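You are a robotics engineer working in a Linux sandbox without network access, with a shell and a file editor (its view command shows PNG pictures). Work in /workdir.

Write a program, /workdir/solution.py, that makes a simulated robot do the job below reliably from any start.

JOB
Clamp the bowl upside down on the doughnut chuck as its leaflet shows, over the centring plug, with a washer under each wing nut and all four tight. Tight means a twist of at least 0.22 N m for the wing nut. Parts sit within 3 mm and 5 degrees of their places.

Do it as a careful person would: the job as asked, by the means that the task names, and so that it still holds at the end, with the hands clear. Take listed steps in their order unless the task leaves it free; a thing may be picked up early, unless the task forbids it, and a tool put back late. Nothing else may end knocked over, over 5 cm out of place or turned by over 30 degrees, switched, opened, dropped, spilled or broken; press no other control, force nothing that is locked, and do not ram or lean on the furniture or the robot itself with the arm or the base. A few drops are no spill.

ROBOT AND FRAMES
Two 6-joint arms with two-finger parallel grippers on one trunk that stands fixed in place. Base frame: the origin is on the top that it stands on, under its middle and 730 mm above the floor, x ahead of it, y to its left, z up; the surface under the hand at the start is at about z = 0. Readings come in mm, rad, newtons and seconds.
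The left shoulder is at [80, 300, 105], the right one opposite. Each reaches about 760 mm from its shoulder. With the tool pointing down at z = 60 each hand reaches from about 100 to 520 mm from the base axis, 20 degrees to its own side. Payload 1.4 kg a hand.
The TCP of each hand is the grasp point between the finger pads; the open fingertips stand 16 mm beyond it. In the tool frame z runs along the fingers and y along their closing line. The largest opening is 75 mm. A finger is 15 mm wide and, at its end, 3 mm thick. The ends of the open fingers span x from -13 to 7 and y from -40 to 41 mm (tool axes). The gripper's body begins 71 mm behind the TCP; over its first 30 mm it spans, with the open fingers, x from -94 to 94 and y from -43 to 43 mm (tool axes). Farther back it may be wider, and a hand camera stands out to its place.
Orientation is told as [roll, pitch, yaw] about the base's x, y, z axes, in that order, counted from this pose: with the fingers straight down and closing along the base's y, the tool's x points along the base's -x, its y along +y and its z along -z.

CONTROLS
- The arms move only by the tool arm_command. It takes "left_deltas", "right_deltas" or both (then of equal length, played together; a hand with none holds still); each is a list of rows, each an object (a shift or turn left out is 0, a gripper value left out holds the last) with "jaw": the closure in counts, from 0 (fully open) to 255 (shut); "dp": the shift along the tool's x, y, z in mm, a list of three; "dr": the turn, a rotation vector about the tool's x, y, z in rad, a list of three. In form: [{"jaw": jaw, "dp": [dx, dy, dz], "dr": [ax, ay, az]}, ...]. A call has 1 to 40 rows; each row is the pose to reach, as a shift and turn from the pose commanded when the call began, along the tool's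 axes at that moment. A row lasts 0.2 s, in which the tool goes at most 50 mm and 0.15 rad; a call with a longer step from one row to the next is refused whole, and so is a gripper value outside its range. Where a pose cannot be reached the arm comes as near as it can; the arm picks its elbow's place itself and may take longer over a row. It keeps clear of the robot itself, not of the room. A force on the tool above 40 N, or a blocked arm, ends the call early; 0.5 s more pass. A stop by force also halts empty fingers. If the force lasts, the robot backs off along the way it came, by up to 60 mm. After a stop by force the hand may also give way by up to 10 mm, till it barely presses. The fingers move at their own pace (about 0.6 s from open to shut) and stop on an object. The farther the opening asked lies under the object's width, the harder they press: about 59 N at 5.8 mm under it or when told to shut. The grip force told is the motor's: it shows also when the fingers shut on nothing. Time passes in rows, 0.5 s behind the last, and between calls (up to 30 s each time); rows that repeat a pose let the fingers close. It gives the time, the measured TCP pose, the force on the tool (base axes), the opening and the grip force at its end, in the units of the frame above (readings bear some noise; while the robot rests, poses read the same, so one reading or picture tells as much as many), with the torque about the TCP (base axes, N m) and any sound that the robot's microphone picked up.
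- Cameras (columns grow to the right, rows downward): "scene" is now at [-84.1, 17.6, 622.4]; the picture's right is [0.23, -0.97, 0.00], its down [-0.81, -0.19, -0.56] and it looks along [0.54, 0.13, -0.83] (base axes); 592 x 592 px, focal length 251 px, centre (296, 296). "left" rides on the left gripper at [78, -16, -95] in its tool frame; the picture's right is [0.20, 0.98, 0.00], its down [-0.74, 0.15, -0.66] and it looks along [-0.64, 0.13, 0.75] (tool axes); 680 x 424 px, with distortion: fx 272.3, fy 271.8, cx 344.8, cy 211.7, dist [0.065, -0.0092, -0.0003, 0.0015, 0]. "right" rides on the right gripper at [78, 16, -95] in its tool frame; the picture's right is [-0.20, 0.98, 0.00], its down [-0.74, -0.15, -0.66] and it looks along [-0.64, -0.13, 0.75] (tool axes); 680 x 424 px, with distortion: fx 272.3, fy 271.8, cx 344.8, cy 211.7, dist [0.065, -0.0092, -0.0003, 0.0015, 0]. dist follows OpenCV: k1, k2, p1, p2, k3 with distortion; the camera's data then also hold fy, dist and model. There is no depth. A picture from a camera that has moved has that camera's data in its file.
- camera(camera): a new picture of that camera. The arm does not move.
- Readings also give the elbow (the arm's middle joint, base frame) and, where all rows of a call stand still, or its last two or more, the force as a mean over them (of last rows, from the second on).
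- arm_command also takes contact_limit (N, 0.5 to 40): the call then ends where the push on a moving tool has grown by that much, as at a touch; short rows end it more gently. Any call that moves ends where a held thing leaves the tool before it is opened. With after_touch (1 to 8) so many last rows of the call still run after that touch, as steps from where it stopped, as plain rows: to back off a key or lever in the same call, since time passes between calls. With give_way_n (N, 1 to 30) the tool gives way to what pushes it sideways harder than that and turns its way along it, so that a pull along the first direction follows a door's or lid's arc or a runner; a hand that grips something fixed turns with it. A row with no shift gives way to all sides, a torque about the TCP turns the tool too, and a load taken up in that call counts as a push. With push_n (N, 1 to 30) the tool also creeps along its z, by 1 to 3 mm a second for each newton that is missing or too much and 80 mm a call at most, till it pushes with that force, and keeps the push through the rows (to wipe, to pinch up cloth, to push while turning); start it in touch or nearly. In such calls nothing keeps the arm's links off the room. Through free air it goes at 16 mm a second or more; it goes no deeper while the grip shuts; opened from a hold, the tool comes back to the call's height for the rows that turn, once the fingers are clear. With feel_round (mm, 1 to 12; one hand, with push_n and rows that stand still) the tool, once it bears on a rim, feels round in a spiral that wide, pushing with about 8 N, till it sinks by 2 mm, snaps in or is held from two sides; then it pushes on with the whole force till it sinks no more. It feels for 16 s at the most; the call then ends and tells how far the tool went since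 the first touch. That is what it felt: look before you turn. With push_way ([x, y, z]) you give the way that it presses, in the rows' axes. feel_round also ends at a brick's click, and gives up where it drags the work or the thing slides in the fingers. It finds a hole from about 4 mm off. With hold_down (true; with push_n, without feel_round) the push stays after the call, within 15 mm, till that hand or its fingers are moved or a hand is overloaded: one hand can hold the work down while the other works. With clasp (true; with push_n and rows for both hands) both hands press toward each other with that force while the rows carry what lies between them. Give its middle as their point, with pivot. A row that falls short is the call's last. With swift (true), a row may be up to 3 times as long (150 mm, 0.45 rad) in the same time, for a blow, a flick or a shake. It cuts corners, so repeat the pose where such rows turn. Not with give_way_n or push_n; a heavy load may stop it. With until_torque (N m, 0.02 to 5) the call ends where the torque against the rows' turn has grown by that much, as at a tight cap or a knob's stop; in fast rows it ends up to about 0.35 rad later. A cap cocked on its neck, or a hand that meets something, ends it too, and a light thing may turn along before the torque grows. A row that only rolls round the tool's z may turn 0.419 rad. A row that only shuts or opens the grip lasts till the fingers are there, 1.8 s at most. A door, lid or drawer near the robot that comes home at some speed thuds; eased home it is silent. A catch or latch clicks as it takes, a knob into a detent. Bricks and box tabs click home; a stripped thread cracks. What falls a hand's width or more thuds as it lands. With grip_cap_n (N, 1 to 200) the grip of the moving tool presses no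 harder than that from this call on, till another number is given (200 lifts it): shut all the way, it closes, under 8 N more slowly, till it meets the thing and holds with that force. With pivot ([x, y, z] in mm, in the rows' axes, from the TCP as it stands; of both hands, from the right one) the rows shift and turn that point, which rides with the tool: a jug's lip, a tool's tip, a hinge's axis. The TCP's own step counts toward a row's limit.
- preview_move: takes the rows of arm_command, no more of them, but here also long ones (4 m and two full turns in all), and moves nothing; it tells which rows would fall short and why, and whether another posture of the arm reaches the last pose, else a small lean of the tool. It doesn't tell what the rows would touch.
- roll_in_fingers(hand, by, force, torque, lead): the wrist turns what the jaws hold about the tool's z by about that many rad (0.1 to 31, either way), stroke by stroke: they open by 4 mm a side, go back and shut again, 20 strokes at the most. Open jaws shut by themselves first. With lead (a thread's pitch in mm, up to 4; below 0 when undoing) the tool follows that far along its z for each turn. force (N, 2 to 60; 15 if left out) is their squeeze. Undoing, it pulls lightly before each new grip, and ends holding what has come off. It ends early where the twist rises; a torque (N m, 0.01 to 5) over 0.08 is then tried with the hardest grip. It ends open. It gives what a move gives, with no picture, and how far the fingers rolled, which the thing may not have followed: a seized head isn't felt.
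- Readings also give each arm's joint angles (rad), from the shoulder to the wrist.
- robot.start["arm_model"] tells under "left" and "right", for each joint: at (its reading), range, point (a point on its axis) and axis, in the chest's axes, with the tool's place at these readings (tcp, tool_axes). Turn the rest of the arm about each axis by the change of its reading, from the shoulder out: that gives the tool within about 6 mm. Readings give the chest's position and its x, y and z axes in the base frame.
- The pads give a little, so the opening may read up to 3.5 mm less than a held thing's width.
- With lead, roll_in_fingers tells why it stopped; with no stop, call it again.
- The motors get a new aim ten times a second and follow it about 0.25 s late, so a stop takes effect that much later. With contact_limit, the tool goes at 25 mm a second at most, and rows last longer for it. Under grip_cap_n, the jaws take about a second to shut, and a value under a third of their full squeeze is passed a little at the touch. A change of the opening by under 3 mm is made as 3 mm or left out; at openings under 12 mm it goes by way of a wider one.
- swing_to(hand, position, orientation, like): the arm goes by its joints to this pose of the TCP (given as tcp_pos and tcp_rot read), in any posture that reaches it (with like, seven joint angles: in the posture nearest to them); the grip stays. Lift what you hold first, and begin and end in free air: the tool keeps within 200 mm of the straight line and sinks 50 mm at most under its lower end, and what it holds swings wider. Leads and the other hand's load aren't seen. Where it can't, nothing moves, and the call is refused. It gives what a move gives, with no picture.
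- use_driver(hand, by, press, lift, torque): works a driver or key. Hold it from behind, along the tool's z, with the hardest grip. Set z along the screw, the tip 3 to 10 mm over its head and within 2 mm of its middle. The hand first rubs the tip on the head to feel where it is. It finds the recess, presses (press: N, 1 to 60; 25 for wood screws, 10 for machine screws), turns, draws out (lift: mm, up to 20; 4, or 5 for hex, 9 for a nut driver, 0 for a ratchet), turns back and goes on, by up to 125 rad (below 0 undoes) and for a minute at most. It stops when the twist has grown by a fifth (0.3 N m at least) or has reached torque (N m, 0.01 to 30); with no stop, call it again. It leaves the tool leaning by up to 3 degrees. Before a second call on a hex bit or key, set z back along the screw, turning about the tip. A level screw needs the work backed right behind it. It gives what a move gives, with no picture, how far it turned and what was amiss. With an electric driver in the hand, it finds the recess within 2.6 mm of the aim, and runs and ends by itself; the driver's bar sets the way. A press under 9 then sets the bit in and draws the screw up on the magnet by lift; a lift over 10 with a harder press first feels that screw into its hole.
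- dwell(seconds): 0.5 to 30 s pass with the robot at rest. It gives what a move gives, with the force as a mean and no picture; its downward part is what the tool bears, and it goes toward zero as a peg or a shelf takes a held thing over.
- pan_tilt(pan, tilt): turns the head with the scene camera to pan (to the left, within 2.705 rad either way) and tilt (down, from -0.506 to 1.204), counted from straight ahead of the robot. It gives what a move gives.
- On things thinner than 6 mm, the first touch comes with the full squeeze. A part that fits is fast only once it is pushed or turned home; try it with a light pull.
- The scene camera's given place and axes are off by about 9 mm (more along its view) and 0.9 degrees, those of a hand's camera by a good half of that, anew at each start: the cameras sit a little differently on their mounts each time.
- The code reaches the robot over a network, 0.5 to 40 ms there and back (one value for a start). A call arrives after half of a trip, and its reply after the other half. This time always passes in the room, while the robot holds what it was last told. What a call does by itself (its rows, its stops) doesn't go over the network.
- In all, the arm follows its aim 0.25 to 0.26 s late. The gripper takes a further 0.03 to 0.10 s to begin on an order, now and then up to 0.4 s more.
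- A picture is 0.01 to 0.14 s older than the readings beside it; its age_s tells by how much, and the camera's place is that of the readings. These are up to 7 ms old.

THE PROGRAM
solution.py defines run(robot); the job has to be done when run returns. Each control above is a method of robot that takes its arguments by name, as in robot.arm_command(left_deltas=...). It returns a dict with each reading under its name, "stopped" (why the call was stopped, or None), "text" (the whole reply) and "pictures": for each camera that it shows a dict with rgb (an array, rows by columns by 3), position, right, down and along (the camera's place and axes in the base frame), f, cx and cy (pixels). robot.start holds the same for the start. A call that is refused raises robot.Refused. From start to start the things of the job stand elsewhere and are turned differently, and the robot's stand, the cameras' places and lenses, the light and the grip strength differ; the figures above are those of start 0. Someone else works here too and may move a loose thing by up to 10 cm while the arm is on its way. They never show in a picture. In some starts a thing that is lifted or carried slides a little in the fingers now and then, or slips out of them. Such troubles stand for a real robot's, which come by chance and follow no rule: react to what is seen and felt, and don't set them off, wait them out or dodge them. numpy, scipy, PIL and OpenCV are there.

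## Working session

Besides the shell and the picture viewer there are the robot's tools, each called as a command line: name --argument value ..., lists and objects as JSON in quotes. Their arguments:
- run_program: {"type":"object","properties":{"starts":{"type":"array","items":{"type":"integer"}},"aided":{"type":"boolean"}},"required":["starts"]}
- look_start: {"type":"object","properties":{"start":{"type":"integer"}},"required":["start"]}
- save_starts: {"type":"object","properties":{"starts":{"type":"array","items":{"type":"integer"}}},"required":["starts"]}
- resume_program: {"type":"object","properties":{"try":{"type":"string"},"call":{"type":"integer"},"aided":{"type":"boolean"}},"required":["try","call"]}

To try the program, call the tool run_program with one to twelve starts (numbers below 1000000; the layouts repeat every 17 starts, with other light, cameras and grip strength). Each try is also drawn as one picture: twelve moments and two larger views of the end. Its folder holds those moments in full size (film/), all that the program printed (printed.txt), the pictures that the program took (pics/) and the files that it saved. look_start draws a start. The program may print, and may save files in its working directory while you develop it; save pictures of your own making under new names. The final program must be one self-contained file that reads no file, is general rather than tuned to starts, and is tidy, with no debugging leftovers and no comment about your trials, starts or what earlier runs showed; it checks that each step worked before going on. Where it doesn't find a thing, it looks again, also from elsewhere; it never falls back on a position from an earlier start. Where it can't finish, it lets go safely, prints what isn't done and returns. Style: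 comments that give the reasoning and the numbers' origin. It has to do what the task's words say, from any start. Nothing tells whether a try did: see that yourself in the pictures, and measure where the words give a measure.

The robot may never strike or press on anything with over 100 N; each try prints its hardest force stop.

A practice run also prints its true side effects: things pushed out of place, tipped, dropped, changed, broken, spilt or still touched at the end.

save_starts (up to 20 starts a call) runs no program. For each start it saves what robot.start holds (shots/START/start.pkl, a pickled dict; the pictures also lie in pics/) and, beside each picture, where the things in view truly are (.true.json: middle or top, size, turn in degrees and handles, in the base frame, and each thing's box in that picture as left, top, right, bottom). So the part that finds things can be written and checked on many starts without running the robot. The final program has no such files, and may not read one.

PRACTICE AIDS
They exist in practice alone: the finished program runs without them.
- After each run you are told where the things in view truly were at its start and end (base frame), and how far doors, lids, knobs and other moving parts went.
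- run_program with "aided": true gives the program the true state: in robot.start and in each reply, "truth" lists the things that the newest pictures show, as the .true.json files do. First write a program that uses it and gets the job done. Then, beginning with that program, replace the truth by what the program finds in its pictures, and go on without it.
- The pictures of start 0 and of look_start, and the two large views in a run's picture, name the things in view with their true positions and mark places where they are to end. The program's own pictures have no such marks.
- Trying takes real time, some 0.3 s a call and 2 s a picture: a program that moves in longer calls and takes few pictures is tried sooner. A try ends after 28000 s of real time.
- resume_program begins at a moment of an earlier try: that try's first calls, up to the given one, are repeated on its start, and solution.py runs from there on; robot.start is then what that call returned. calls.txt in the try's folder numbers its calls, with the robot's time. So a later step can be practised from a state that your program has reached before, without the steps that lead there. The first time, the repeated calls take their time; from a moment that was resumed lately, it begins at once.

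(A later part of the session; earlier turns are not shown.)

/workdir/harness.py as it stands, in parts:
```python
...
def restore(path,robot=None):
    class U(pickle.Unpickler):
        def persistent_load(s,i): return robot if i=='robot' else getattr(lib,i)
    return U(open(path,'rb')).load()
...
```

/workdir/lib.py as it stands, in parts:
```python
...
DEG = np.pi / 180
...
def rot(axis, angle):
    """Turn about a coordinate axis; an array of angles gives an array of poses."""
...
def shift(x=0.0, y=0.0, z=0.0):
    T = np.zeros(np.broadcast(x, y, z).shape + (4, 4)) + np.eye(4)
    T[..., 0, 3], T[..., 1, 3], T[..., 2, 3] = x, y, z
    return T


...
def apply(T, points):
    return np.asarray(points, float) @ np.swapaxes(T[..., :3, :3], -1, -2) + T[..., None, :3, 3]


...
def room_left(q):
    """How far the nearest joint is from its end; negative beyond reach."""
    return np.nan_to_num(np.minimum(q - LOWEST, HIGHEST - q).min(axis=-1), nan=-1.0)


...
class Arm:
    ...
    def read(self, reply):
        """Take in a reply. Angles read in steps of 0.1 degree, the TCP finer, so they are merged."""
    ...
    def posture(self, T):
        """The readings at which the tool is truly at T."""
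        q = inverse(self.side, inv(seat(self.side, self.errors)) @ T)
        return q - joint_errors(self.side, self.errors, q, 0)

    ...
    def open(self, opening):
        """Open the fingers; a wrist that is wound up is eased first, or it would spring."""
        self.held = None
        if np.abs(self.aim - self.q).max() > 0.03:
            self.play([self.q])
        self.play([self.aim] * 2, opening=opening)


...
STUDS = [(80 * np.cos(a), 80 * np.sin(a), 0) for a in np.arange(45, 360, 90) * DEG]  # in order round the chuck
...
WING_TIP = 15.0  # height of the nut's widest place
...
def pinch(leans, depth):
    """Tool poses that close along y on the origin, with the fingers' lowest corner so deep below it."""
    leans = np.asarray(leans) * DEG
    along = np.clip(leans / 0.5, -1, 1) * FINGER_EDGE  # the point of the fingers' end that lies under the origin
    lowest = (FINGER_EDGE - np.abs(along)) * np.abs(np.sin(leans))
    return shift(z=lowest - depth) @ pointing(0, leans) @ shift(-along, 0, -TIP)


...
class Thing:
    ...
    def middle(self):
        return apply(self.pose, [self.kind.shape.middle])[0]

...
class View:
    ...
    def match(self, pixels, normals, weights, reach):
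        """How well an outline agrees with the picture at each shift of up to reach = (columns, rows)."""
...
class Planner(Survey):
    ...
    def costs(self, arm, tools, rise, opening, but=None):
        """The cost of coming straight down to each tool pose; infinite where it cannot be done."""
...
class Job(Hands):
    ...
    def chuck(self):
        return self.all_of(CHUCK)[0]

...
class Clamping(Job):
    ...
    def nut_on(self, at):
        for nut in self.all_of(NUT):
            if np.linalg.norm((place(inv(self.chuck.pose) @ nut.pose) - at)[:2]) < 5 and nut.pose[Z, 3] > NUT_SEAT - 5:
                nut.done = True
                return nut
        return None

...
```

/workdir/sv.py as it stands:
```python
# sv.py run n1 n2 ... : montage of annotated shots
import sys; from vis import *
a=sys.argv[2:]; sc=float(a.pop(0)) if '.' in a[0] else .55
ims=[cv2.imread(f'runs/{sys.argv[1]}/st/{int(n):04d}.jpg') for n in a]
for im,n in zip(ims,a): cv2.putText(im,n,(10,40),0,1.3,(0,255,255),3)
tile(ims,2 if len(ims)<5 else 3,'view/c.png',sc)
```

run_program --starts '[34,49]' --aided true

```text
start 34: the program ran to its end; ended at 1408 s after 513 calls; force stops 0; side effects: none; picture: runs/063_start34/film.png
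truly, at the start (base frame, mm): centring plug middle [771.0, -101.0, 13.0], turned 104.0 degrees; turned bowl middle [768.0, 138.0, 28.0], turned 145.0 degrees; plywood clamp ring middle [302.0, 237.0, 19.0], turned -9.0 degrees; steel washer middle [117.0, -44.0, 19.0], turned 7.0 degrees; steel washer middle [172.0, -37.0, 19.0], turned 7.0 degrees; steel washer middle [228.0, -31.0, 19.0], turned 7.0 degrees; steel washer middle [284.0, -24.0, 19.0], turned 7.0 degrees; wing nut middle [380.0, -68.0, 6.0], turned -85.0 degrees; wing nut middle [450.0, 123.0, 6.0], turned -149.0 degrees; wing nut middle [329.0, -46.0, 6.0], turned 115.0 degrees; wing nut middle [161.0, -109.0, 6.0], turned -162.0 degrees; ring rest middle [222.0, 262.0, 8.0], turned -8.0 degrees; long peg board middle [197.0, -10.0, 11.0], turned 7.0 degrees; chuck leaflet middle [760.0, 334.0, 133.0], turned 0.0 degrees
truly, at the end (base frame, mm): turned bowl middle [635.0, 54.0, 76.0], turned 127.0 degrees; plywood clamp ring middle [635.0, 55.0, 86.0], turned 0.0 degrees; steel washer middle [117.0, -44.0, 19.0], turned 7.0 degrees; steel washer middle [172.0, -37.0, 19.0], turned 7.0 degrees; steel washer middle [228.0, -31.0, 19.0], turned 7.0 degrees; steel washer middle [284.0, -24.0, 19.0], turned 7.0 degrees; wing nut middle [380.0, -68.0, 6.0], turned -85.0 degrees; wing nut middle [450.0, 123.0, 6.0], turned -149.0 degrees; wing nut middle [329.0, -46.0, 6.0], turned 115.0 degrees; wing nut middle [161.0, -109.0, 6.0], turned -162.0 degrees; ring rest middle [222.0, 262.0, 8.0], turned -7.0 degrees
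74 plan rake plug [-115.91  -31.06    0.  ]
111 raked [772.27 -98.34  12.63] [array([-115.22,  -32.98,    0.29])]
111 MARK raked robot 321s
156 SETBACK the plug lies badly in the fingers
200 seated plug [ 1.   -1.63 46.56] tilt 0.4 (array([ 2.09,  1.81, -2.57]), 0)
200 plan rake bowl [-25.57  33.32   0.  ]
215 SETBACK the left arm stopped short (stopped in row 4 (left hand): the held thing left the tool; th
222 plan rake bowl [-25.57  33.32   0.  ]
248 raked [768.39 138.96  27.69] [array([-25.96,  32.18,   0.06])]
248 MARK raked robot 573s
273 seated bowl [-0.02 -2.09 48.04] tilt 0.3 (array([ 1.35,  0.53, -0.58]), 0)
301 SETBACK the left arm stopped short (out of reach)
373 SETBACK no ring to be found
411 SETBACK no ring to be found
450 SETBACK no ring to be found
484 SETBACK no ring to be found
513 SETBACK no ring to be found
513 FAILED 5 fitting the ring   File "/workdir/lib.py", line 1535, in take_stock
    self.find(kind)
    ~~~~~~~~~^^^^^^
  File "/workdir/harness.py", line 43, in g
    r=f(s,*a,**k)
  File "/workdir/lib.py", line 1527, in find
    raise Setback(f"no {kind.name} to be found")
          ~~~~~~~^^^^^^^^^^^^^^^^^^^^^^^^^^^^^^^
  File "/workdir/harness.py", line 120, in _si
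    if NSET[0]>NSET[1]: raise SystemError('too many setbacks')
                        ^^^^^^^^^^^^^^^^^^^^^^^^^^^^^^^^^^^^^^
SystemError: too many setbacks

start 49: the program ran to its end; ended at 2885 s after 1263 calls; force stops 0; side effects: bowl nut is still touched; picture: runs/063_start49/film.png
truly, at the start (base frame, mm): centring plug middle [603.0, -106.0, 13.0], turned 6.0 degrees; turned bowl middle [796.0, 123.0, 28.0], turned -153.0 degrees; plywood clamp ring middle [413.0, 339.0, 15.0], turned 2.0 degrees; steel washer middle [100.0, -48.0, 19.0], turned -2.0 degrees; steel washer middle [156.0, -50.0, 19.0], turned -2.0 degrees; steel washer middle [212.0, -52.0, 19.0], turned -2.0 degrees; steel washer middle [268.0, -55.0, 19.0], turned -2.0 degrees; wing nut middle [334.0, -51.0, 6.0], turned 118.0 degrees; wing nut middle [262.0, -131.0, 6.0], turned 136.0 degrees; wing nut middle [393.0, -29.0, 6.0], turned -153.0 degrees; wing nut middle [125.0, 64.0, 6.0], turned 37.0 degrees; ring rest middle [278.0, 259.0, 8.0], turned -7.0 degrees; long peg board middle [185.0, -27.0, 11.0], turned -2.0 degrees; chuck leaflet middle [760.0, 334.0, 133.0], turned 0.0 degrees
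truly, at the end (base frame, mm): turned bowl middle [636.0, 55.0, 76.0], turned -167.0 degrees; plywood clamp ring middle [635.0, 55.0, 86.0], turned 0.0 degrees; steel washer middle [692.0, -1.0, 95.0], turned -106.0 degrees; steel washer middle [692.0, 111.0, 94.0], turned 90.0 degrees; steel washer middle [578.0, -1.0, 92.0], turned -75.0 degrees; steel washer middle [579.0, 112.0, 92.0], turned 29.0 degrees; wing nut middle [334.0, -51.0, 6.0], turned 118.0 degrees; wing nut middle [578.0, -2.0, 110.0], turned 170.0 degrees; wing nut middle [578.0, 112.0, 103.0], turned -158.0 degrees; wing nut middle [692.0, -2.0, 112.0], turned 69.0 degrees; chuck leaflet middle [760.0, 334.0, 133.0], turned 0.0 degrees; ring rest middle [277.0, 259.0, 8.0], turned -7.0 degrees
e left lean 51 z 101.8 -> 95.5 95.5 yaw 0 0 seen 0 (111.0, 162.0)
550 spin 1 7 None left lean 51 z 98.0 -> 94.1 94.1 yaw 0 0 seen 0 (110.0, 0.0)
563 spin 1 3 None left lean 51 z 95.7 -> 93.7 93.7 yaw 0 0 seen 0 (110.0, 170.0)
607 SETBACK the wing nut has slid too far in the fingers
624 SETBACK the wing nut has slid too far in the fingers
642 SETBACK the wing nut has slid too far in the fingers
659 SETBACK the wing nut has slid too far in the fingers
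676 SETBACK the wing nut has slid too far in the fingers
787 spin 2 12 None right lean 85 z 101.5 -> 95.2 95.2 yaw 90 90 seen 0 (112.0, 85.0)
818 spin 2 11 None right lean 85 z 100.7 -> 94.5 94.5 yaw 90 90 seen 0 (112.0, 84.0)
849 spin 2 12 None right lean 85 z 101.4 -> 95.4 95.4 yaw 90 90 seen 0 (112.0, 87.0)
883 spin 2 11 None right lean 85 z 100.3 -> 94.5 94.5 yaw 90 90 seen 0 (112.0, 84.0)
916 spin 2 11 None right lean 85 z 100.7 -> 95.3 95.3 yaw 90 90 seen 0 (112.0, 84.0)
947 spin 2 12 None right lean 85 z 102.9 -> 96.7 96.7 yaw 90 90 seen 0 (112.0, 84.0)
976 spin 2 11 None right lean 85 z 100.5 -> 95.0 95.0 yaw 90 90 seen 0 (112.0, 84.0)
1008 spin 2 10 None right lean 85 z 99.7 -> 94.4 94.4 yaw 90 90 seen 0 (112.0, 85.0)
1008 SETBACK the wing nut does not go down
1040 spin 2 10 None right lean 85 z 100.0 -> 95.2 95.2 yaw 90 90 seen 0 (112.0, 87.0)
1069 spin 2 11 None right lean 85 z 100.5 -> 94.9 94.9 yaw 90 90 seen 0 (112.0, 82.0)
1100 spin 2 12 None right lean 85 z 101.6 -> 95.0 95.0 yaw 90 90 seen 0 (112.0, 69.0)
1131 spin 2 12 None right lean 85 z 102.8 -> 96.1 96.1 yaw 90 90 seen 0 (112.0, 69.0)
1166 spin 2 11 None right lean 85 z 100.8 -> 95.3 95.3 yaw 90 90 seen 0 (112.0, 69.0)
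1201 spin 2 11 None right lean 85 z 100.6 -> 95.1 95.1 yaw 90 90 seen 0 (112.0, 69.0)
1234 spin 2 10 None right lean 85 z 100.2 -> 95.6 95.6 yaw 90 90 seen 0 (112.0, 69.0)
1263 spin 2 11 None right lean 85 z 100.9 -> 94.5 94.5 yaw 90 90 seen 0 (112.0, 69.0)
1263 SETBACK the wing nut does not go down
1263 FAILED 12 fitting wing nut 3  line 110, in go
    try: j.persist(*step)
         ~~~~~~~~~^^^^^^^
  File "/workdir/lib.py", line 2409, in persist
    return step(*arguments)
  File "/workdir/lib.py", line 2370, in run_down
    raise Setback("the wing nut does not go down")
          ~~~~~~~^^^^^^^^^^^^^^^^^^^^^^^^^^^^^^^^^
  File "/workdir/harness.py", line 120, in _si
    if NSET[0]>NSET[1]: raise SystemError('too many setbacks')
                        ^^^^^^^^^^^^^^^^^^^^^^^^^^^^^^^^^^^^^^
SystemError: too many setbacks
```

```bash
cd /workdir; awk '$1>=74 && $1<=112' runs/063_start34/log.txt | cut -c1-230; echo ...; awk '$1>=140 && $1<=160' runs/063_start34/log.txt | cut -c1-200; echo ...; awk '$1>=273 && $1<=325' runs/063_start34/log.txt | cut -c1-330
```

```text
74 look left peg b 0.71 washe 0.81 washe 0.72 washe 0.79 washe 0.82 wing  0.62 wing  0.71 | miss
74 plan rake plug [-115.91  -31.06    0.  ]
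74 plan right ring [289.39 169.11  29.12] lean 21 w 49.8 -> None
74 close look ring [302.28 238.81  11.92]
76 look left chuck 0.78 bowl 0.78 leafl 0.52 ring 0.81 | miss
79 look right ring 0.88 | miss
85 settle 1.61 in 5
89 settle 1.16 in 3
90 shut 51.9 58.6 [289.99 170.2   31.37] lean 21
92 look right | miss
92 in hand [-2.34  0.93 -1.36] [ 0.2  -0.58 -1.1 ] vs truth [-1.12  2.39  0.36]
95 look right | miss
95 in hand [ 0.1   0.09 -0.18] [-0.08 -0.2  -0.04] vs truth [0.84 0.65 1.73]
96 settle 1.43 in 0
97   push [-0.3 -0.1  0. ] read [ 4.4  0.6 -3.7] exerted [-5.4 -1.3  1.2 -0.4] tip [623.7 -73.5 132.6] [609.51 -81.43 134.33] lean 84
102 look right | miss
102 in hand [-0.49  0.02  0.36] [-0.14 -1.27 -0.24] vs truth [1.35 1.31 0.29]
107 look right ring 0.89 | miss
107 close look plug [ 656.31 -129.49    0.18]
109 look right chuck 0.78 bowl 0.82 leafl 0.56 plug 0.65 | miss
109 close look plug [ 657.17 -131.67    0.24]
111 look right chuck 0.67 bowl 0.81 leafl 0.59 plug 0.60 | miss
111 raked [772.27 -98.34  12.63] [array([-115.22,  -32.98,    0.29])]
111 MARK raked robot 321s
111 plan right plug [ 650.63 -133.05   26.62] lean 40 w 31 -> ('[286.68 174.24  26.2 ] lean 40', 'tilt 0')
...
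140 look left chuck 0.54 bowl 0.63 leafl 0.45 wing  0.52 | miss plug
140 close look plug [293.22 190.3    0.1 ]
142 look left leafl 0.57 plug 0.46 | miss
144 look left chuck 0.53 bowl 0.62 leafl 0.43 wing  0.47 | miss plug
150 settle 0.93 in 5
154 settle 9.38 in 3
155 shut 31.7 34.9 [292.4  183.98  36.97] lean 52
156 SETBACK the plug lies badly in the fingers
158 look left chuck 0.58 ring 0.70 | miss
158 in hand [-9.99  2.72 -3.44] [-6.71 -3.12  4.71] vs truth [ 3.27 -0.57  0.59]
...
273 look left chuck 0.82 leafl 0.52 bowl 0.77 | miss
273 seated bowl [-0.02 -2.09 48.04] tilt 0.3 (array([ 1.35,  0.53, -0.58]), 0)
273 MARK next 5 after fitting the bowl robot 616s cpu 23s
273 plan left ring [379.25 343.37  18.88] lean 46 w 49.8 -> None
273 close look ring [409.2  279.89  -0.51]
275 look left chuck 0.67 leafl 0.44 bowl 0.81 ring 0.83 | miss
277 look left chuck 0.44 leafl 0.52 ring 0.63 | miss
279 settle 0.57 in 1
283 settle 1.01 in 3
284 shut 50.8 58.9 [380.68 344.14  18.52] lean 47
287 look left leafl 0.45 | miss
287 in hand [-0.21  0.17 -0.51] [-1.    0.68 -0.22] vs truth [ 2.19 -0.63  0.51]
296 settle 0.99 in 8
297 lower to 98.5 stays -2.4 [-1.12  0.51  1.34 -0.04]
298 rub (0.2, 0.7) [ -0.63  -1.5  -22.88]
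299 lower to 85.0 stays -1.5 [-1.53  0.3   1.95  0.05]
300   > ["left hand out of reach, approached as far as the arm can: row 1 (row 1: the arm can't take that pose from this posture; short by 0.0 mm and 0.07 rad)"] [0.347, 0.836, 0.0, 0.904, 0.651, 1.84, 0.22] [0.009, -0.595, 0.0, 1.295, 1.302, 1.58, 0.005]
301 SETBACK the left arm stopped short (out of reach)
303 find ring
303 search ring
306 look right bowl 0.64 wing  0.80 wing  0.77 | miss
306 search ring
311 look left peg b 0.48 | miss
311 search ring
316 look right | miss
316 search ring
318 look right | miss
318 search ring
321 look left peg b 0.62 | miss
321 search ring
```

```bash
cd /workdir && sed -n 297,303p runs/063_start34/calls.txt | cut -c1-420; cat src/j_survey.py
```

```text
297 650.2 s arm_command
298 654.7 s arm_command
299 655.4 s arm_command
300 657.0 s arm_command
301 657.7 s swing_to
302 658.8 s arm_command
303 660.1 s arm_command


# ---------------------------------------------------------------- knowing where everything is

# In the order in which they hide each other least.
STOCK = {LEAFLET: 1, RING: 1, CHUCK: 1, BOARD: 1, BOWL: 1, PLUG: 1, REST: 1, WASHER: 4, NUT: 4}
SPOTS = np.array([(x, y, 0) for x in range(-50, 900, 50) for y in range(-750, 751, 50)], float)


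class Survey(Lookout):
    """Keeps the list of things true: sights them in every picture, and searches for those that are missing."""

    def __init__(self, robot):
        super().__init__(robot)
        self.leads = []                   # (merit, kind, pose) of what may be a missing thing
        self.seen = np.zeros(len(SPOTS))  # how well each spot of the bench has been searched
        self.lost_at = {}                 # where a kind was last known to be
        self.decoys = []                  # where something looked like a missing thing from one side only

    def enter(self, kind, pose, spread):
        self.things.append(Thing(kind, pose, spread))
        self.calibration.enter(self.things[-1])
        return self.things[-1]

    def revise(self, thing, pose, spread):
        """Note that a thing has been moved to a pose."""
        thing.pose, thing.guess, thing.spread, thing.sights = pose, pose, np.array(spread), []
        self.calibration.enter(thing)

    def renew(self, thing):
        """Enter a thing anew, as one that may have been nudged since it was seen."""
        self.things.remove(thing)
        return self.enter(thing.kind, thing.pose, (2.5, 2.5, 0.6, 0.03, 0.03, 0.1 if thing.kind.turns else 1e-3))

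    def lose(self, thing):
        if thing in self.things:
            self.things.remove(thing)
            self.note_loss(thing.kind, thing.middle)

    def note_loss(self, kind, point):
        self.lost_at[kind] = point * [1, 1, 0]
        self.seen[:] = 0

    def missing(self, kind):
        return STOCK[kind] - len(self.all_of(kind)) - sum(arm.held is kind for arm in self.arms.values())

    def record(self, shot, thing, fit):
        shot.fits[thing] = fit
        self.calibration.add(shot.eye, thing.kind, thing, fit)
        thing.misses = 0
        if shot.eye.name != "scene":
            thing.sights.append(unit(thing.middle - place(self.camera(shot))))

    def adopt(self, shot, kind, fit):
        """Enter a thing that was spotted, as resting on a level surface."""
        pose = self.camera(shot) @ fit.pose
        if kind.give is FLAT:
            pose = level(pose)
            pose[Z, 3] = self.floor_under(place(pose))
        thing = self.enter(kind, pose, kind.spread(40, 1.0))
        self.record(shot, thing, fit)
        self.calibration.adjust()
        return thing

    def sight(self, shot, thing):
        """Fit a known thing near where it should show. Bare bench gives a support near 0.1, clutter 0.3."""
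        kind, blockers = thing.kind, self.blockers(shot, thing)
        guess, spread = self.calibration.expect(shot.eye, kind, thing.pose, thing)
        distance = np.linalg.norm(apply(guess, [kind.shape.middle]))
        shown = shot.view.trace(kind.shape, guess, blockers, 60)[-1]
        if distance > (300 if kind.small else 1000 if shot.eye.name == "scene" else 650) or shown < (0.35 if kind.small else 0.2):
            return
        doubt = np.sqrt(np.trace(spread[:3, :3]))
        fit = shot.view.locate(kind, [guess], spread, blockers, self.rng, tries=4 if doubt > 2 else 2)
        if fit and fit.merit > (0.28 if kind is NUT and doubt < 4 else 0.42):
            self.record(shot, thing, fit)
            if doubt > 4:
                self.calibration.adjust()
        elif shown > 0.75 and distance < 450:
            thing.misses += 1

    def look(self, arm=None):
        """Take a picture and learn from it where things are, where they have gone, and where to look for them."""
        shot = self.shoot(arm)
        for thing in sorted(self.things, key=lambda thing: (thing.kind.small, -len(thing.sights))):
            self.sight(shot, thing)
            if thing.misses >= 3 and not (thing.done or thing.kind.small or thing.kind in (CHUCK, LEAFLET)):
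                self.lose(thing)
        if shot.fits:
            self.calibration.adjust(1)
        return shot

    def note_leads(self, shot, kinds):
        for kind in kinds:
            if self.missing(kind) > 0:
                self.leads += [(fit.merit, kind, self.camera(shot) @ fit.pose) for fit in self.spot(shot, kind, count=5)]

    def look_at(self, target, distances, unlike=()):
        """Look at a point with a hand's camera: from high above, where bare metal shows bright, but unlike earlier sights."""
        for farther in (1, 1.4, 2):
            options = []
            for arm in self.arms.values():
                if arm.held is None:
                    q, sight = self.viewpoints(arm, target, np.multiply(distances, farther), 45)
                    alike = np.max(sight @ np.reshape([*unlike, UP], (-1, 3)).T, axis=1, initial=-1)
                    cost = (np.arccos(-sight[:, Z]) + 1.5 * np.maximum(0.5 - np.arccos(alike.clip(-1, 1)), 0)
                            + 0.04 * np.linalg.norm(q - arm.q, axis=1))
                    options += [(cost[k], arm, q[k]) for k in np.argsort(cost)[:1]]
            if options:
                _, arm, q = min(options, key=lambda option: option[0])
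                self.travel(arm, q, opening=OPEN, margin=35)
                return self.look(arm)
        return None

    def look_closely(self, kind, pose, unlike=()):
        return self.look_at(apply(pose, [kind.shape.middle])[0], (175, 215) if kind.small else (230, 300), unlike)

    def check(self, thing, sights=1):
        """Look at a thing until it has been seen so often; lose it if three pictures do not show it."""
        tried = list(thing.sights)
        for _ in range(sights + 2):
            if len(thing.sights) >= sights or thing not in self.things:
                break
            shot = self.look_closely(thing.kind, thing.pose, tried)
            if shot:
                tried.append(unit(thing.middle - place(self.camera(shot))))
        if not thing.sights:
            self.lose(thing)
        return thing in self.things

    def search_further(self, kind):
        """Look at the part of the bench that is likeliest to hold the kind and has been searched least."""
        known = np.array([thing.middle for thing in self.things])
        near = self.lost_at.get(kind, np.median(known, axis=0))
        reach = np.min([np.linalg.norm(SPOTS - place(T), axis=1) for T in SHOULDER.values()], axis=0)
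        likely = np.exp(-np.linalg.norm(SPOTS - near, axis=1) / 250) * (reach < 780) * (distance_to(self.obstacles(top=False), SPOTS) > 0)
        apart = np.linalg.norm(SPOTS[:, None] - SPOTS, axis=2)
        best = np.argmax(np.exp(-(apart / 110) ** 2) @ (likely * np.exp(-self.seen)))
        shot = self.look_at(SPOTS[best], (260, 330))
        self.seen += np.exp(-(apart[best] / 80) ** 2)
        return shot

    def note_searched(self, shot):
        points = apply(inv(self.camera(shot)), SPOTS)
        shown = shot.view.in_sight(points, self.blockers(shot), border=20)
        self.seen += 3 * shown * (self.camera(shot)[Z, 3] / np.linalg.norm(points, axis=1)) ** 8

    def spot_anywhere(self, shot, kind):
        """What has been lost may have fallen on something else."""
        fits = self.spot(shot, kind)
        for thing in self.things:
            if kind in self.lost_at and thing.kind in FLOORS and thing in shot.fits:
                floor = thing.pose[Z, 3] + FLOORS[thing.kind]
                fits += [fit for fit in self.spot(shot, kind, floor)
                         if abs(self.floor_under(place(self.camera(shot) @ fit.pose)) - floor) < 1]
        return sorted(fits, key=lambda fit: -fit.merit)

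    def find(self, kind):
        """Search for one more thing of a kind: follow the best lead, or else look where no picture has looked."""
        for _ in range(24):
            self.leads = [(merit, k, pose) for merit, k, pose in self.leads if merit > (0.33 if k is NUT else 0.45)
                          and all(np.linalg.norm(place(pose) - thing.middle) > 1.3 * k.shape.radius for thing in self.all_of(k))]
            mine = [lead for lead in self.leads if lead[1] is kind]
            if mine:
                pose = max(mine, key=lambda lead: lead[0])[2]
                shot = self.look_closely(kind, pose)
            else:
                shot = self.search_further(kind)
            found = []
            if shot:
                self.note_searched(shot)
                self.note_leads(shot, [other for other in (BOARD, BOWL, PLUG, REST) if other is not kind])
                for fit in self.spot_anywhere(shot, kind):
                    at = self.camera(shot) @ fit.pose
                    if fit.merit > (0.45 if kind is NUT else 0.58) and np.linalg.norm(place(fit.pose)) < (270 if kind.small else 450):
                        taken = [thing.middle for thing in self.all_of(kind)] + self.decoys
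                        if self.missing(kind) > 0 and all(np.linalg.norm(place(at) - point) > kind.shape.radius for point in taken):
                            found.append(self.adopt(shot, kind, fit))
                    else:
                        self.leads.append((fit.merit, kind, at))
            for thing in found:
                if kind.small and self.check(thing, 2) and len(thing.sights) < 2:
                    self.things.remove(thing)
                    self.decoys.append(thing.middle)
            if mine:
                self.leads = [lead for lead in self.leads if lead[1] is not kind or np.linalg.norm(place(lead[2] - pose)) > 25]
            if self.missing(kind) <= 0:
                return
        self.decoys = []
        raise Setback(f"no {kind.name} to be found")

    def take_stock(self):
        """See to it that all things of the job are known."""
        for kind in (RING, CHUCK, BOARD, BOWL, PLUG, WASHER, NUT):
            if kind is WASHER and self.missing(kind) > 0:
                self.look_at_pegs()
            if self.missing(kind) > 0:
                self.find(kind)

    def look_at_pegs(self):
        """Which pegs hold washers? The board may have been moved, so it is all looked at afresh."""
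        board = self.all_of(BOARD)[0]
        self.things = [thing for thing in self.things if thing is not board and not
                       (thing.kind is WASHER and abs(thing.pose[Z, 3] - PEG_SHOULDER) < 3)]
        if not self.check(self.enter(BOARD, board.pose, BOARD.spread(10, 0.1)), 2):
            self.find(BOARD)
        hoped, tried = [self.enter(WASHER, self.all_of(BOARD)[0].pose @ shift(x, y, PEG_SHOULDER), (1.5, 1.5, 0.5, 0.02, 0.02, 1e-3))
                        for x, y, _ in PEGS], []
        for washer in hoped * 2:
            if not washer.sights and washer.misses < 2:
                shot = self.look_closely(WASHER, washer.pose, tried)
                tried += [unit(washer.middle - place(self.camera(shot)))] if shot else []
        self.things = [thing for thing in self.things if thing.sights or thing not in hoped]

    def overview(self):
        """Find the large things with the head's camera, before and after the arms have made way."""
        shots = [self.develop(self.robot.start["pictures"]["scene"], None)]
        for arm in self.arms.values():
            arm.follow([np.r_[arm.q[0], PARKED[1:]], PARKED])
        for pans in ((0.45, -0.45), (0, 0.9, -0.9)):
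            for pan in pans:
                self.robot.pan_tilt(pan=pan, tilt=0.95)
                shots.append(self.shoot())
            for kind, enough in ((LEAFLET, 0.42), (RING, 0.6), (CHUCK, 0.55), (BOARD, 0.6), (BOWL, 0.6), (PLUG, 0.65), (REST, 0.55)):
                if self.missing(kind):
                    fits = [(fit, shot) for shot in shots for fit in self.spot(shot, kind, count=4)]
                    fits.sort(key=lambda pair: -pair[0].merit)
                    self.leads += [(fit.merit, kind, self.camera(shot) @ fit.pose) for fit, shot in fits]
                    if fits and fits[0][0].merit > enough:
                        thing = self.adopt(fits[0][1], kind, fits[0][0])
                        for shot in shots:
                            if thing not in shot.fits:
                                self.sight(shot, thing)
            if not (self.missing(LEAFLET) or self.missing(CHUCK)):
                return
        raise Setback("the chuck and its leaflet are not to be seen")

    def calibrate(self, arm):
        """Look at the large things nearest to the arm from postures as unlike each other as can be."""
        postures = [arm.q]
        for count, rank in enumerate((0, 0, 1, 1, 2, 0, 1)):
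            large = sorted((thing for thing in self.things if thing.kind in (CHUCK, RING, BOARD, BOWL, PLUG)),
                           key=lambda thing: np.linalg.norm(thing.middle - place(SHOULDER[arm.side])))
            for farther in (1, 1.4, 2):
                q, _ = self.viewpoints(arm, large[rank % len(large)].middle, np.multiply((230, 320), farther), 50)
                if len(q) > 5:
                    novelty = np.linalg.norm(q[:, None] - postures, axis=2).min(axis=1)
                    postures.append(q[np.argmax(novelty) if count else np.argmin(novelty)])
                    self.travel(arm, postures[-1], opening=30 if count == 1 else OPEN, margin=50)
                    shot = self.look(arm)
                    if count > 2:
                        self.note_leads(shot, (RING, BOARD, BOWL, PLUG, REST, NUT))
                    break
```

```bash
cd /workdir && awk '$1>=385 && $1<=612' runs/063_start49/log.txt | grep -v "close look\|settle" | cut -c1-170
```

```text
392 look left chuck 0.48 bowl 0.48 ring 0.66 wing  0.39 | miss washe washe washe
392 spin 0 12 None left lean 40 z 101.0 -> 96.2 98.1 yaw 15 9 seen 1 (108.0, 10.0)
394 look left chuck 0.54 bowl 0.49 ring 0.71 washe 0.50 wing  0.40 | miss washe washe washe
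411 look left chuck 0.50 bowl 0.50 ring 0.69 washe 0.43 | miss washe washe washe wing 
411 spin 0 7 None left lean 40 z 98.1 -> 95.9 95.9 yaw 15 15 seen 0 (105.0, -166.0)
413 look left leafl 0.51 ring 0.66 washe 0.85 washe 0.79 wing  0.61 | miss washe
415 look left chuck 0.53 leafl 0.44 bowl 0.49 ring 0.72 washe 0.65 | miss washe washe wing 
426 look left chuck 0.47 leafl 0.43 bowl 0.48 ring 0.69 washe 0.57 washe 0.61 wing  0.42 | miss washe washe
426 spin 0 4 None left lean 40 z 96.1 -> 94.6 93.7 yaw 15 22 seen 1 (103.0, -158.0)
426 MARK next 11 after fitting wing nut 1 robot 936s cpu 13s
426 plan left wing nut [ 270.98 -122.8    15.51] lean 38 w 37.8 -> ('[288.17 158.94  25.78] lean 35', 'tilt 24')
428 look left peg b 0.43 wing  0.66 | miss washe washe
433 shut 37.8 22.3 [ 270.23 -122.02   16.19] lean 38
436 look left wing  0.60 | miss washe washe
436 in hand [ 0.59 -0.25 -0.08] [ 0.2   1.68 -0.16] vs truth [2.16 1.29 0.45]
441 look left wing  0.63 wing  0.57 | miss washe washe
443 look left peg b 0.54 wing  0.58 wing  0.61 | miss washe washe
443 plan left wing nut [280.46 153.63  18.78] lean 46 w 37.8 -> None
445 look left chuck 0.45 leafl 0.47 ring 0.68 wing  0.40 | miss washe washe
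453 shut 37.8 23.4 [281.29 153.68  17.69] lean 47
456 look left ring 0.72 bowl 0.50 washe 0.46 washe 0.57 wing  0.41 | miss washe washe
456 in hand [-0.28 -0.09 -0.03] [ 0.01 -0.16  0.09] vs truth [ 1.02 -0.55  0.15]
466 lower to 99.5 stays 4.0 [-0.31  0.01  0.43  0.02]
467 rub (0.5, 0.15) [ 0.8  -0.32 -2.96]
468   turn 60 twist 0.09 0.14 z 100.0 [575.93   5.81 117.91] lean 46
473 look left ring 0.59 bowl 0.63 washe 0.55 wing  0.45 | miss washe washe
475 look left ring 0.70 bowl 0.49 washe 0.48 wing  0.36 | miss washe washe
500 look left ring 0.69 bowl 0.48 washe 0.61 wing  0.44 | miss washe washe
500 spin 1 11 None left lean 51 z 100.9 -> 95.3 101.8 yaw 0 -0 seen 1 (111.0, -1.0)
502 look left ring 0.76 bowl 0.50 washe 0.58 washe 0.43 wing  0.41 wing  0.39 | miss washe
529 look left ring 0.70 bowl 0.46 washe 0.51 | miss washe washe wing 
529 spin 1 12 None left lean 51 z 101.8 -> 95.5 95.5 yaw 0 0 seen 0 (111.0, 162.0)
531 look left ring 0.84 bowl 0.57 washe 0.76 washe 0.75 washe 0.78 wing  0.54 | miss
533 look left ring 0.73 bowl 0.50 washe 0.54 washe 0.44 wing  0.44 | miss washe wing 
550 look left ring 0.69 bowl 0.46 washe 0.68 | miss washe washe wing 
550 spin 1 7 None left lean 51 z 98.0 -> 94.1 94.1 yaw 0 0 seen 0 (110.0, 0.0)
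552 look left ring 0.82 bowl 0.58 washe 0.84 washe 0.77 washe 0.80 wing  0.59 | miss
554 look left ring 0.72 bowl 0.48 washe 0.47 washe 0.45 wing  0.43 wing  0.38 | miss washe
563 look left ring 0.70 bowl 0.46 washe 0.65 | miss washe washe wing 
563 spin 1 3 None left lean 51 z 95.7 -> 93.7 93.7 yaw 0 0 seen 0 (110.0, 170.0)
565 look left ring 0.84 bowl 0.65 leafl 0.48 washe 0.82 washe 0.76 washe 0.80 wing  0.50 | miss
565 MARK next 12 after fitting wing nut 2 robot 1258s cpu 19s
565 plan left wing nut [129.57  62.81  15.74] lean 7 w 37.8 -> ('[332.21  96.17  16.95] lean 5', 'tilt 96')
567 look left peg b 0.62 wing  0.59 | miss
575 shut 37.8 24.8 [130.43  64.63  16.45] lean 6
578 look left peg b 0.63 | miss
578 in hand [0. 0. 0.] [0. 0. 0.] vs truth [ 2.9   0.13 -0.85]
583 look left chuck 0.44 peg b 0.63 wing  0.55 | miss
585 look left chuck 0.46 ring 0.62 washe 0.48 wing  0.81 | miss wing 
585 plan right wing nut [334.26  93.81  17.16] lean 26 w 37.8 -> None
588 look right peg b 0.66 wing  0.83 | miss wing 
592 shut 37.8 22.5 [335.03  95.49  16.92] lean 27
595 look right ring 0.62 bowl 0.60 leafl 0.57 washe 0.70 | miss wing 
595 in hand [ 2.04 -0.08  1.79] [ 0.22 -0.71 -0.65] vs truth [ 2.33  0.32 -0.5 ]
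601 lower to 99.5 stays 4.5 [ 0.18 -0.18  0.07  0.11]
602 rub (0.5, 0.15) [ 4.87 -0.31 -2.55]
603   turn 15 twist 0.04 0.21 z 102.7 [682.55  -9.28 119.94] lean 69
606   turn -15 twist -0.05 -0.11 z 114.7 [682.8  -9.2 132.1] lean 68
607 look right bowl 0.60 leafl 0.60 washe 0.71 | miss wing 
607 in hand [-0.05  1.27  1.85] [-3.16 -5.44  4.86] vs truth [3.13 1.56 0.99]
607 SETBACK the wing nut has slid too far in the fingers
609 look right peg b 0.73 | miss wing 
609 in hand [ 0.25  0.11 -0.37] [-0.07 -0.55 -0.05] vs truth [ 2.23  1.48 -1.04]
```

```bash
cd /workdir && python3 sv.py 063_start49 0.55 500 529 531 787; awk '$1>=735 && $1<=822' runs/063_start49/log.txt | grep -v "close look\|settle" | cut -c1-170
```

```text
735 lower to 99.5 stays 3.2 [-1.26 -0.81  1.21  0.01]
736 rub (0.7, 0.15) [ 3.73 -0.57 -5.33]
737   turn 15 twist 0.07 0.24 z 99.8 [681.26  -8.8  118.39] lean 69
740   turn -15 twist -0.05 -0.17 z 110.5 [683.63  -9.55 129.23] lean 68
741 look right ring 0.72 bowl 0.61 leafl 0.56 washe 0.79 | miss wing 
741 in hand [-0.12  0.06 -0.05] [-0.07  0.51  0.28] vs truth [ 2.77 -0.47  0.62]
751 lower to 99.5 stays 3.2 [-0.5  -0.22  0.73  0.03]
752 rub (0.9, 0.15) [ 2.35 -0.54 -4.79]
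753   turn 15 twist 0.05 0.17 z 101.3 [680.87  -8.62 119.69] lean 69
758 look right bowl 0.47 leafl 0.54 washe 0.72 wing  0.50 | miss wing 
760 look right ring 0.52 leafl 0.48 wing  0.53 | miss wing 
787 look right | miss wing 
787 spin 2 12 None right lean 85 z 101.5 -> 95.2 95.2 yaw 90 90 seen 0 (112.0, 85.0)
790 look left ring 0.51 washe 0.59 wing  0.33 wing  0.58 | miss
793 look right ring 0.52 leafl 0.50 wing  0.51 | miss
818 look right ring 0.44 | miss
818 spin 2 11 None right lean 85 z 100.7 -> 94.5 94.5 yaw 90 90 seen 0 (112.0, 84.0)
820 look right ring 0.57 washe 0.58 wing  0.55 | miss
822 look right leafl 0.51 wing  0.39 | miss
```

View /workdir/view/c.png

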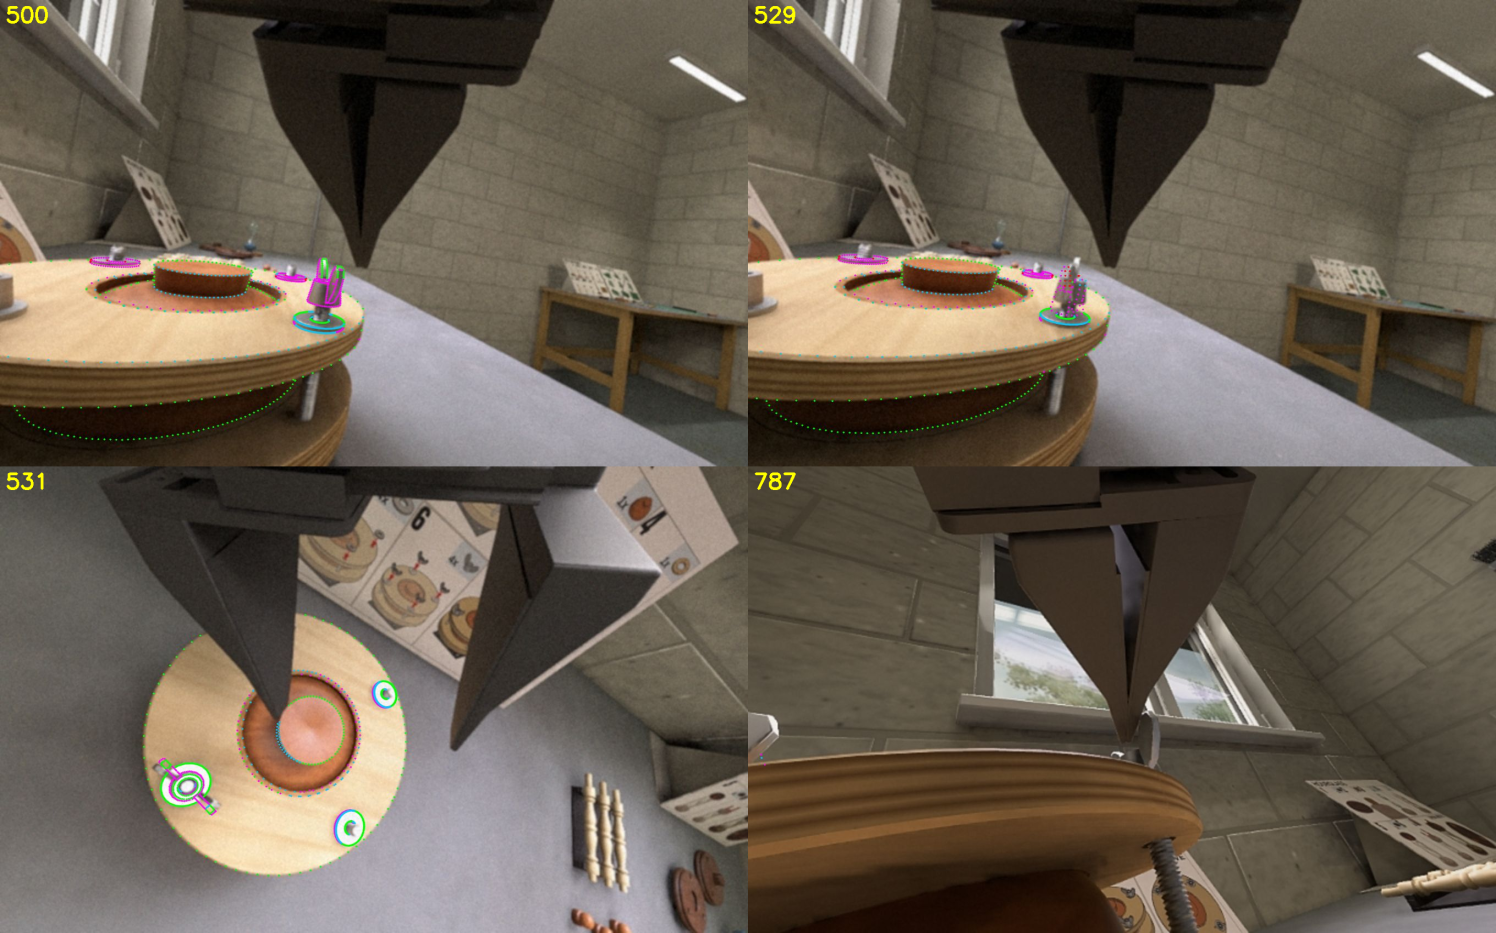

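```bash
cd /workdir && python3 - <<'E'
import glob,re
for f in sorted(glob.glob('runs/06[0-9]_*/log.txt'))+sorted(glob.glob('runs/05[5-9]_*/log.txt')):
    L=open(f).read().split('\n'); out=[]
    for i,l in enumerate(L):
        if re.match(r'\d+ rub',l) and re.match(r'\d+   turn',L[i+1]):
            a=L[i+1].split(); fail=bool(re.match(r'\d+   turn -',L[i+2]))
            out.append(f"{a[2]}@{a[-1]}z{a[7]}{'F' if fail else '+'}")
    sp=[re.search(r'spin (\d) (\d+) \S+ (\w)\w+ lean (\d+) z (\S+) -> \S+ (\S+) .*seen (\d) \(?(\w+)',l) for l in L if ' spin ' in l]
    if out or sp: print(f[5:16],*out,'\n     ',*[f'{m[1]}{m[3]}{m[4]}:{m[2]}h {m[5]}>{m[6]}({m[8]})s{m[7]};' for m in sp if m][:14])
E
```

```text
060_start36 
      0r18:12h 101.5>95.0(105)s0; 0r18:4h 96.2>93.3(104)s0; 1r17:12h 101.0>94.5(105)s1; 1r17:1h 94.5>94.7(105)s1; 1r17:2h 94.7>94.4(105)s1; 2r17:12h 101.7>96.7(107)s1; 2r18:5h 96.7>95.5(106)s1; 2r17:3h 95.5>95.1(105)s1; 2r17:2h 95.1>94.7(105)s1; 3r17:12h 101.7>94.4(105)s1; 3r18:1h 94.4>94.1(105)s1;
060_start42 
      0r17:12h 101.0>96.1(106)s1; 0r17:4h 96.1>94.7(105)s1; 0r18:2h 94.7>94.3(105)s1; 1r18:12h 102.0>96.8(107)s1; 1r17:5h 96.8>95.0(105)s1; 1r18:2h 95.0>94.3(105)s1; 2r18:12h 102.1>96.6(107)s1; 2r18:5h 96.6>95.3(106)s1; 2r18:3h 95.3>94.4(104)s1; 3r18:12h 101.2>94.6(108)s0; 3r18:3h 95.9>95.5(106)s1; 3r18:3h 95.5>94.5(106)s1;
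061_start39 15@16z101.3+ 90@3z101.8+ 90@2z101.2+ 90@3z101.1+ 
      0l56:12h 101.1>96.1(108)s0; 0l56:6h 97.4>94.7(104)s1; 0l56:2h 94.7>94.4(103)s0; 1r17:12h 101.5>95.4(106)s1; 1r17:3h 95.4>94.1(104)s1; 2r17:11h 100.7>95.7(106)s1; 2r17:3h 95.7>95.0(106)s1; 2r17:2h 95.0>93.7(106)s1; 3r17:12h 101.3>95.7(106)s1; 3r18:3h 95.7>94.5(105)s1; 3r17:1h 94.5>94.2(105)s1;
061_start45 90@3z101.0+ 90@3z102.9+ 90@3z101.9+ 90@3z100.7+ 
      0r17:12h 101.1>95.3(106)s1; 0r17:3h 95.3>94.4(105)s1; 0r17:1h 94.4>93.8(105)s1; 1r17:12h 101.3>95.0(106)s1; 1r17:2h 95.0>93.9(105)s1; 2r17:12h 102.0>97.2(108)s1; 2r17:6h 97.2>94.7(105)s1; 2r17:2h 94.7>94.0(105)s1; 3r17:12h 101.1>95.6(106)s1; 3r18:3h 95.6>94.4(106)s1;
063_start49 75@39z101.4+ 60@46z100.0+ 15@69z102.7F 15@69z100.5F 15@69z99.8F 15@69z101.3+ 
      0l40:12h 101.0>98.1(108)s1; 0l40:7h 98.1>95.9(105)s0; 0l40:4h 96.1>93.7(103)s1; 1l51:11h 100.9>101.8(111)s1; 1l51:12h 101.8>95.5(111)s0; 1l51:7h 98.0>94.1(110)s0; 1l51:3h 95.7>93.7(110)s0; 2r85:12h 101.5>95.2(112)s0; 2r85:11h 100.7>94.5(112)s0; 2r85:12h 101.4>95.4(112)s0; 2r85:11h 100.3>94.5(112)s0; 2r85:11h 100.7>95.3(112)s0; 2r85:12h 102.9>96.7(112)s0; 2r85:11h 100.5>95.0(112)s0;
```

```bash
cd /workdir && cat > t55.py <<'E'
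from harness import *
j=restore('runs/063_start49/st/mark565.pkl'); C=j.chuck.pose
print([(t.kind.name,t.middle.round()) for t in j.things if t.done])
leans=np.arange(30,86,4)
for k in (1,2,3):
  p=apply(C,[STUDS[k]])[0]; print('stud',k,p.round())
  for arm in j.arms.values():
    H=np.arange(-90,91,5)*DEG
    T=shift(p[0],p[1],101)@rot(Z,H)[:,None]@shift(z=WING_TIP)@pinch(leans,11)
    c=j.costs(arm,T,8,40,j.nut_on(STUDS[k])); q=arm.posture(T); ok=room_left(q)>.04
    if np.isfinite(c).any():
      print(arm.side,'heading -90..90')
      for i,l in enumerate(leans): print(f'{l:3d}',''.join('#' if np.isfinite(c[h,i]) else 'o' if ok[h,i] else '.' for h in range(len(H))))
E
python3 t55.py
```

```text
[('plug', array([637.,  54.,  59.])), ('bowl', array([637.,  54.,  76.])), ('ring', array([637.,  54.,  85.])), ('washer', array([581., 111.,  91.])), ('washer', array([580.,  -1.,  92.])), ('washer', array([692.,  -2.,  95.])), ('washer', array([693., 111.,  93.])), ('wing nut', array([580., 111., 103.])), ('wing nut', array([580.,  -2., 104.]))]
stud 1 [580.  -2.  -1.]
left heading -90..90
 30 .....................................
 34 .....................................
 38 .....................................
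 42 ........########o....................
 46 .....o#############o.................
 50 ....#################................
 54 ...###################...............
 58 ..#####################..............
 62 .o#####################o.............
 66 .o######################.............
 70 oo######################o............
 74 oo#######################............
 78 ooo######################............
 82 ooo#######################...........
right heading -90..90
 30 .....................................
 34 .....................................
 38 .....................................
 42 ....................########o........
 46 .................o#############......
 50 ................#################....
 54 ...............###################...
 58 ..............#####################..
 62 .............######################..
 66 .............#######################.
 70 ............########################.
 74 ............#########################
 78 ...........##########################
 82 ...........##########################
stud 2 [693.  -3.  -0.]
left heading -90..90
 30 .....................................
 34 .....................................
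 38 .....................................
 42 .....................................
 46 .....................................
 50 .....................................
 54 .....................................
 58 .....................................
 62 ...........ooooo.....................
 66 ........oooooooooo...................
 70 .......ooooooooooooo.................
 74 ......oooooooooooooo#................
 78 .....oooooooooooooooo#...............
 82 ....ooooooooooooooooo#...............
right heading -90..90
 30 .....................................
 34 .....................................
 38 .....................................
 42 .....................................
 46 .....................................
 50 .....................................
 54 .....................................
 58 .....................................
 62 .....................o###o...........
 66 ..................ooooo#####.........
 70 .................oooooo#######.......
 74 ................ooooooo########......
 78 ...............oooooooo#########.....
 82 ..............oooooooooo########.....
stud 3 [693. 111.  -0.]
left heading -90..90
 30 .....................................
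 34 .....................................
 38 .....................................
 42 .....................................
 46 .....................................
 50 .....................................
 54 ...........o####ooo..................
 58 .........######oooooo................
 62 .......o######ooooooooo..............
 66 ......o#######oooooooooo.............
 70 ......########ooooooooooo............
 74 .....#########ooooooooooo............
 78 ....#########ooooooooooooo...........
 82 ...o#########oooooooooooooo..........
```

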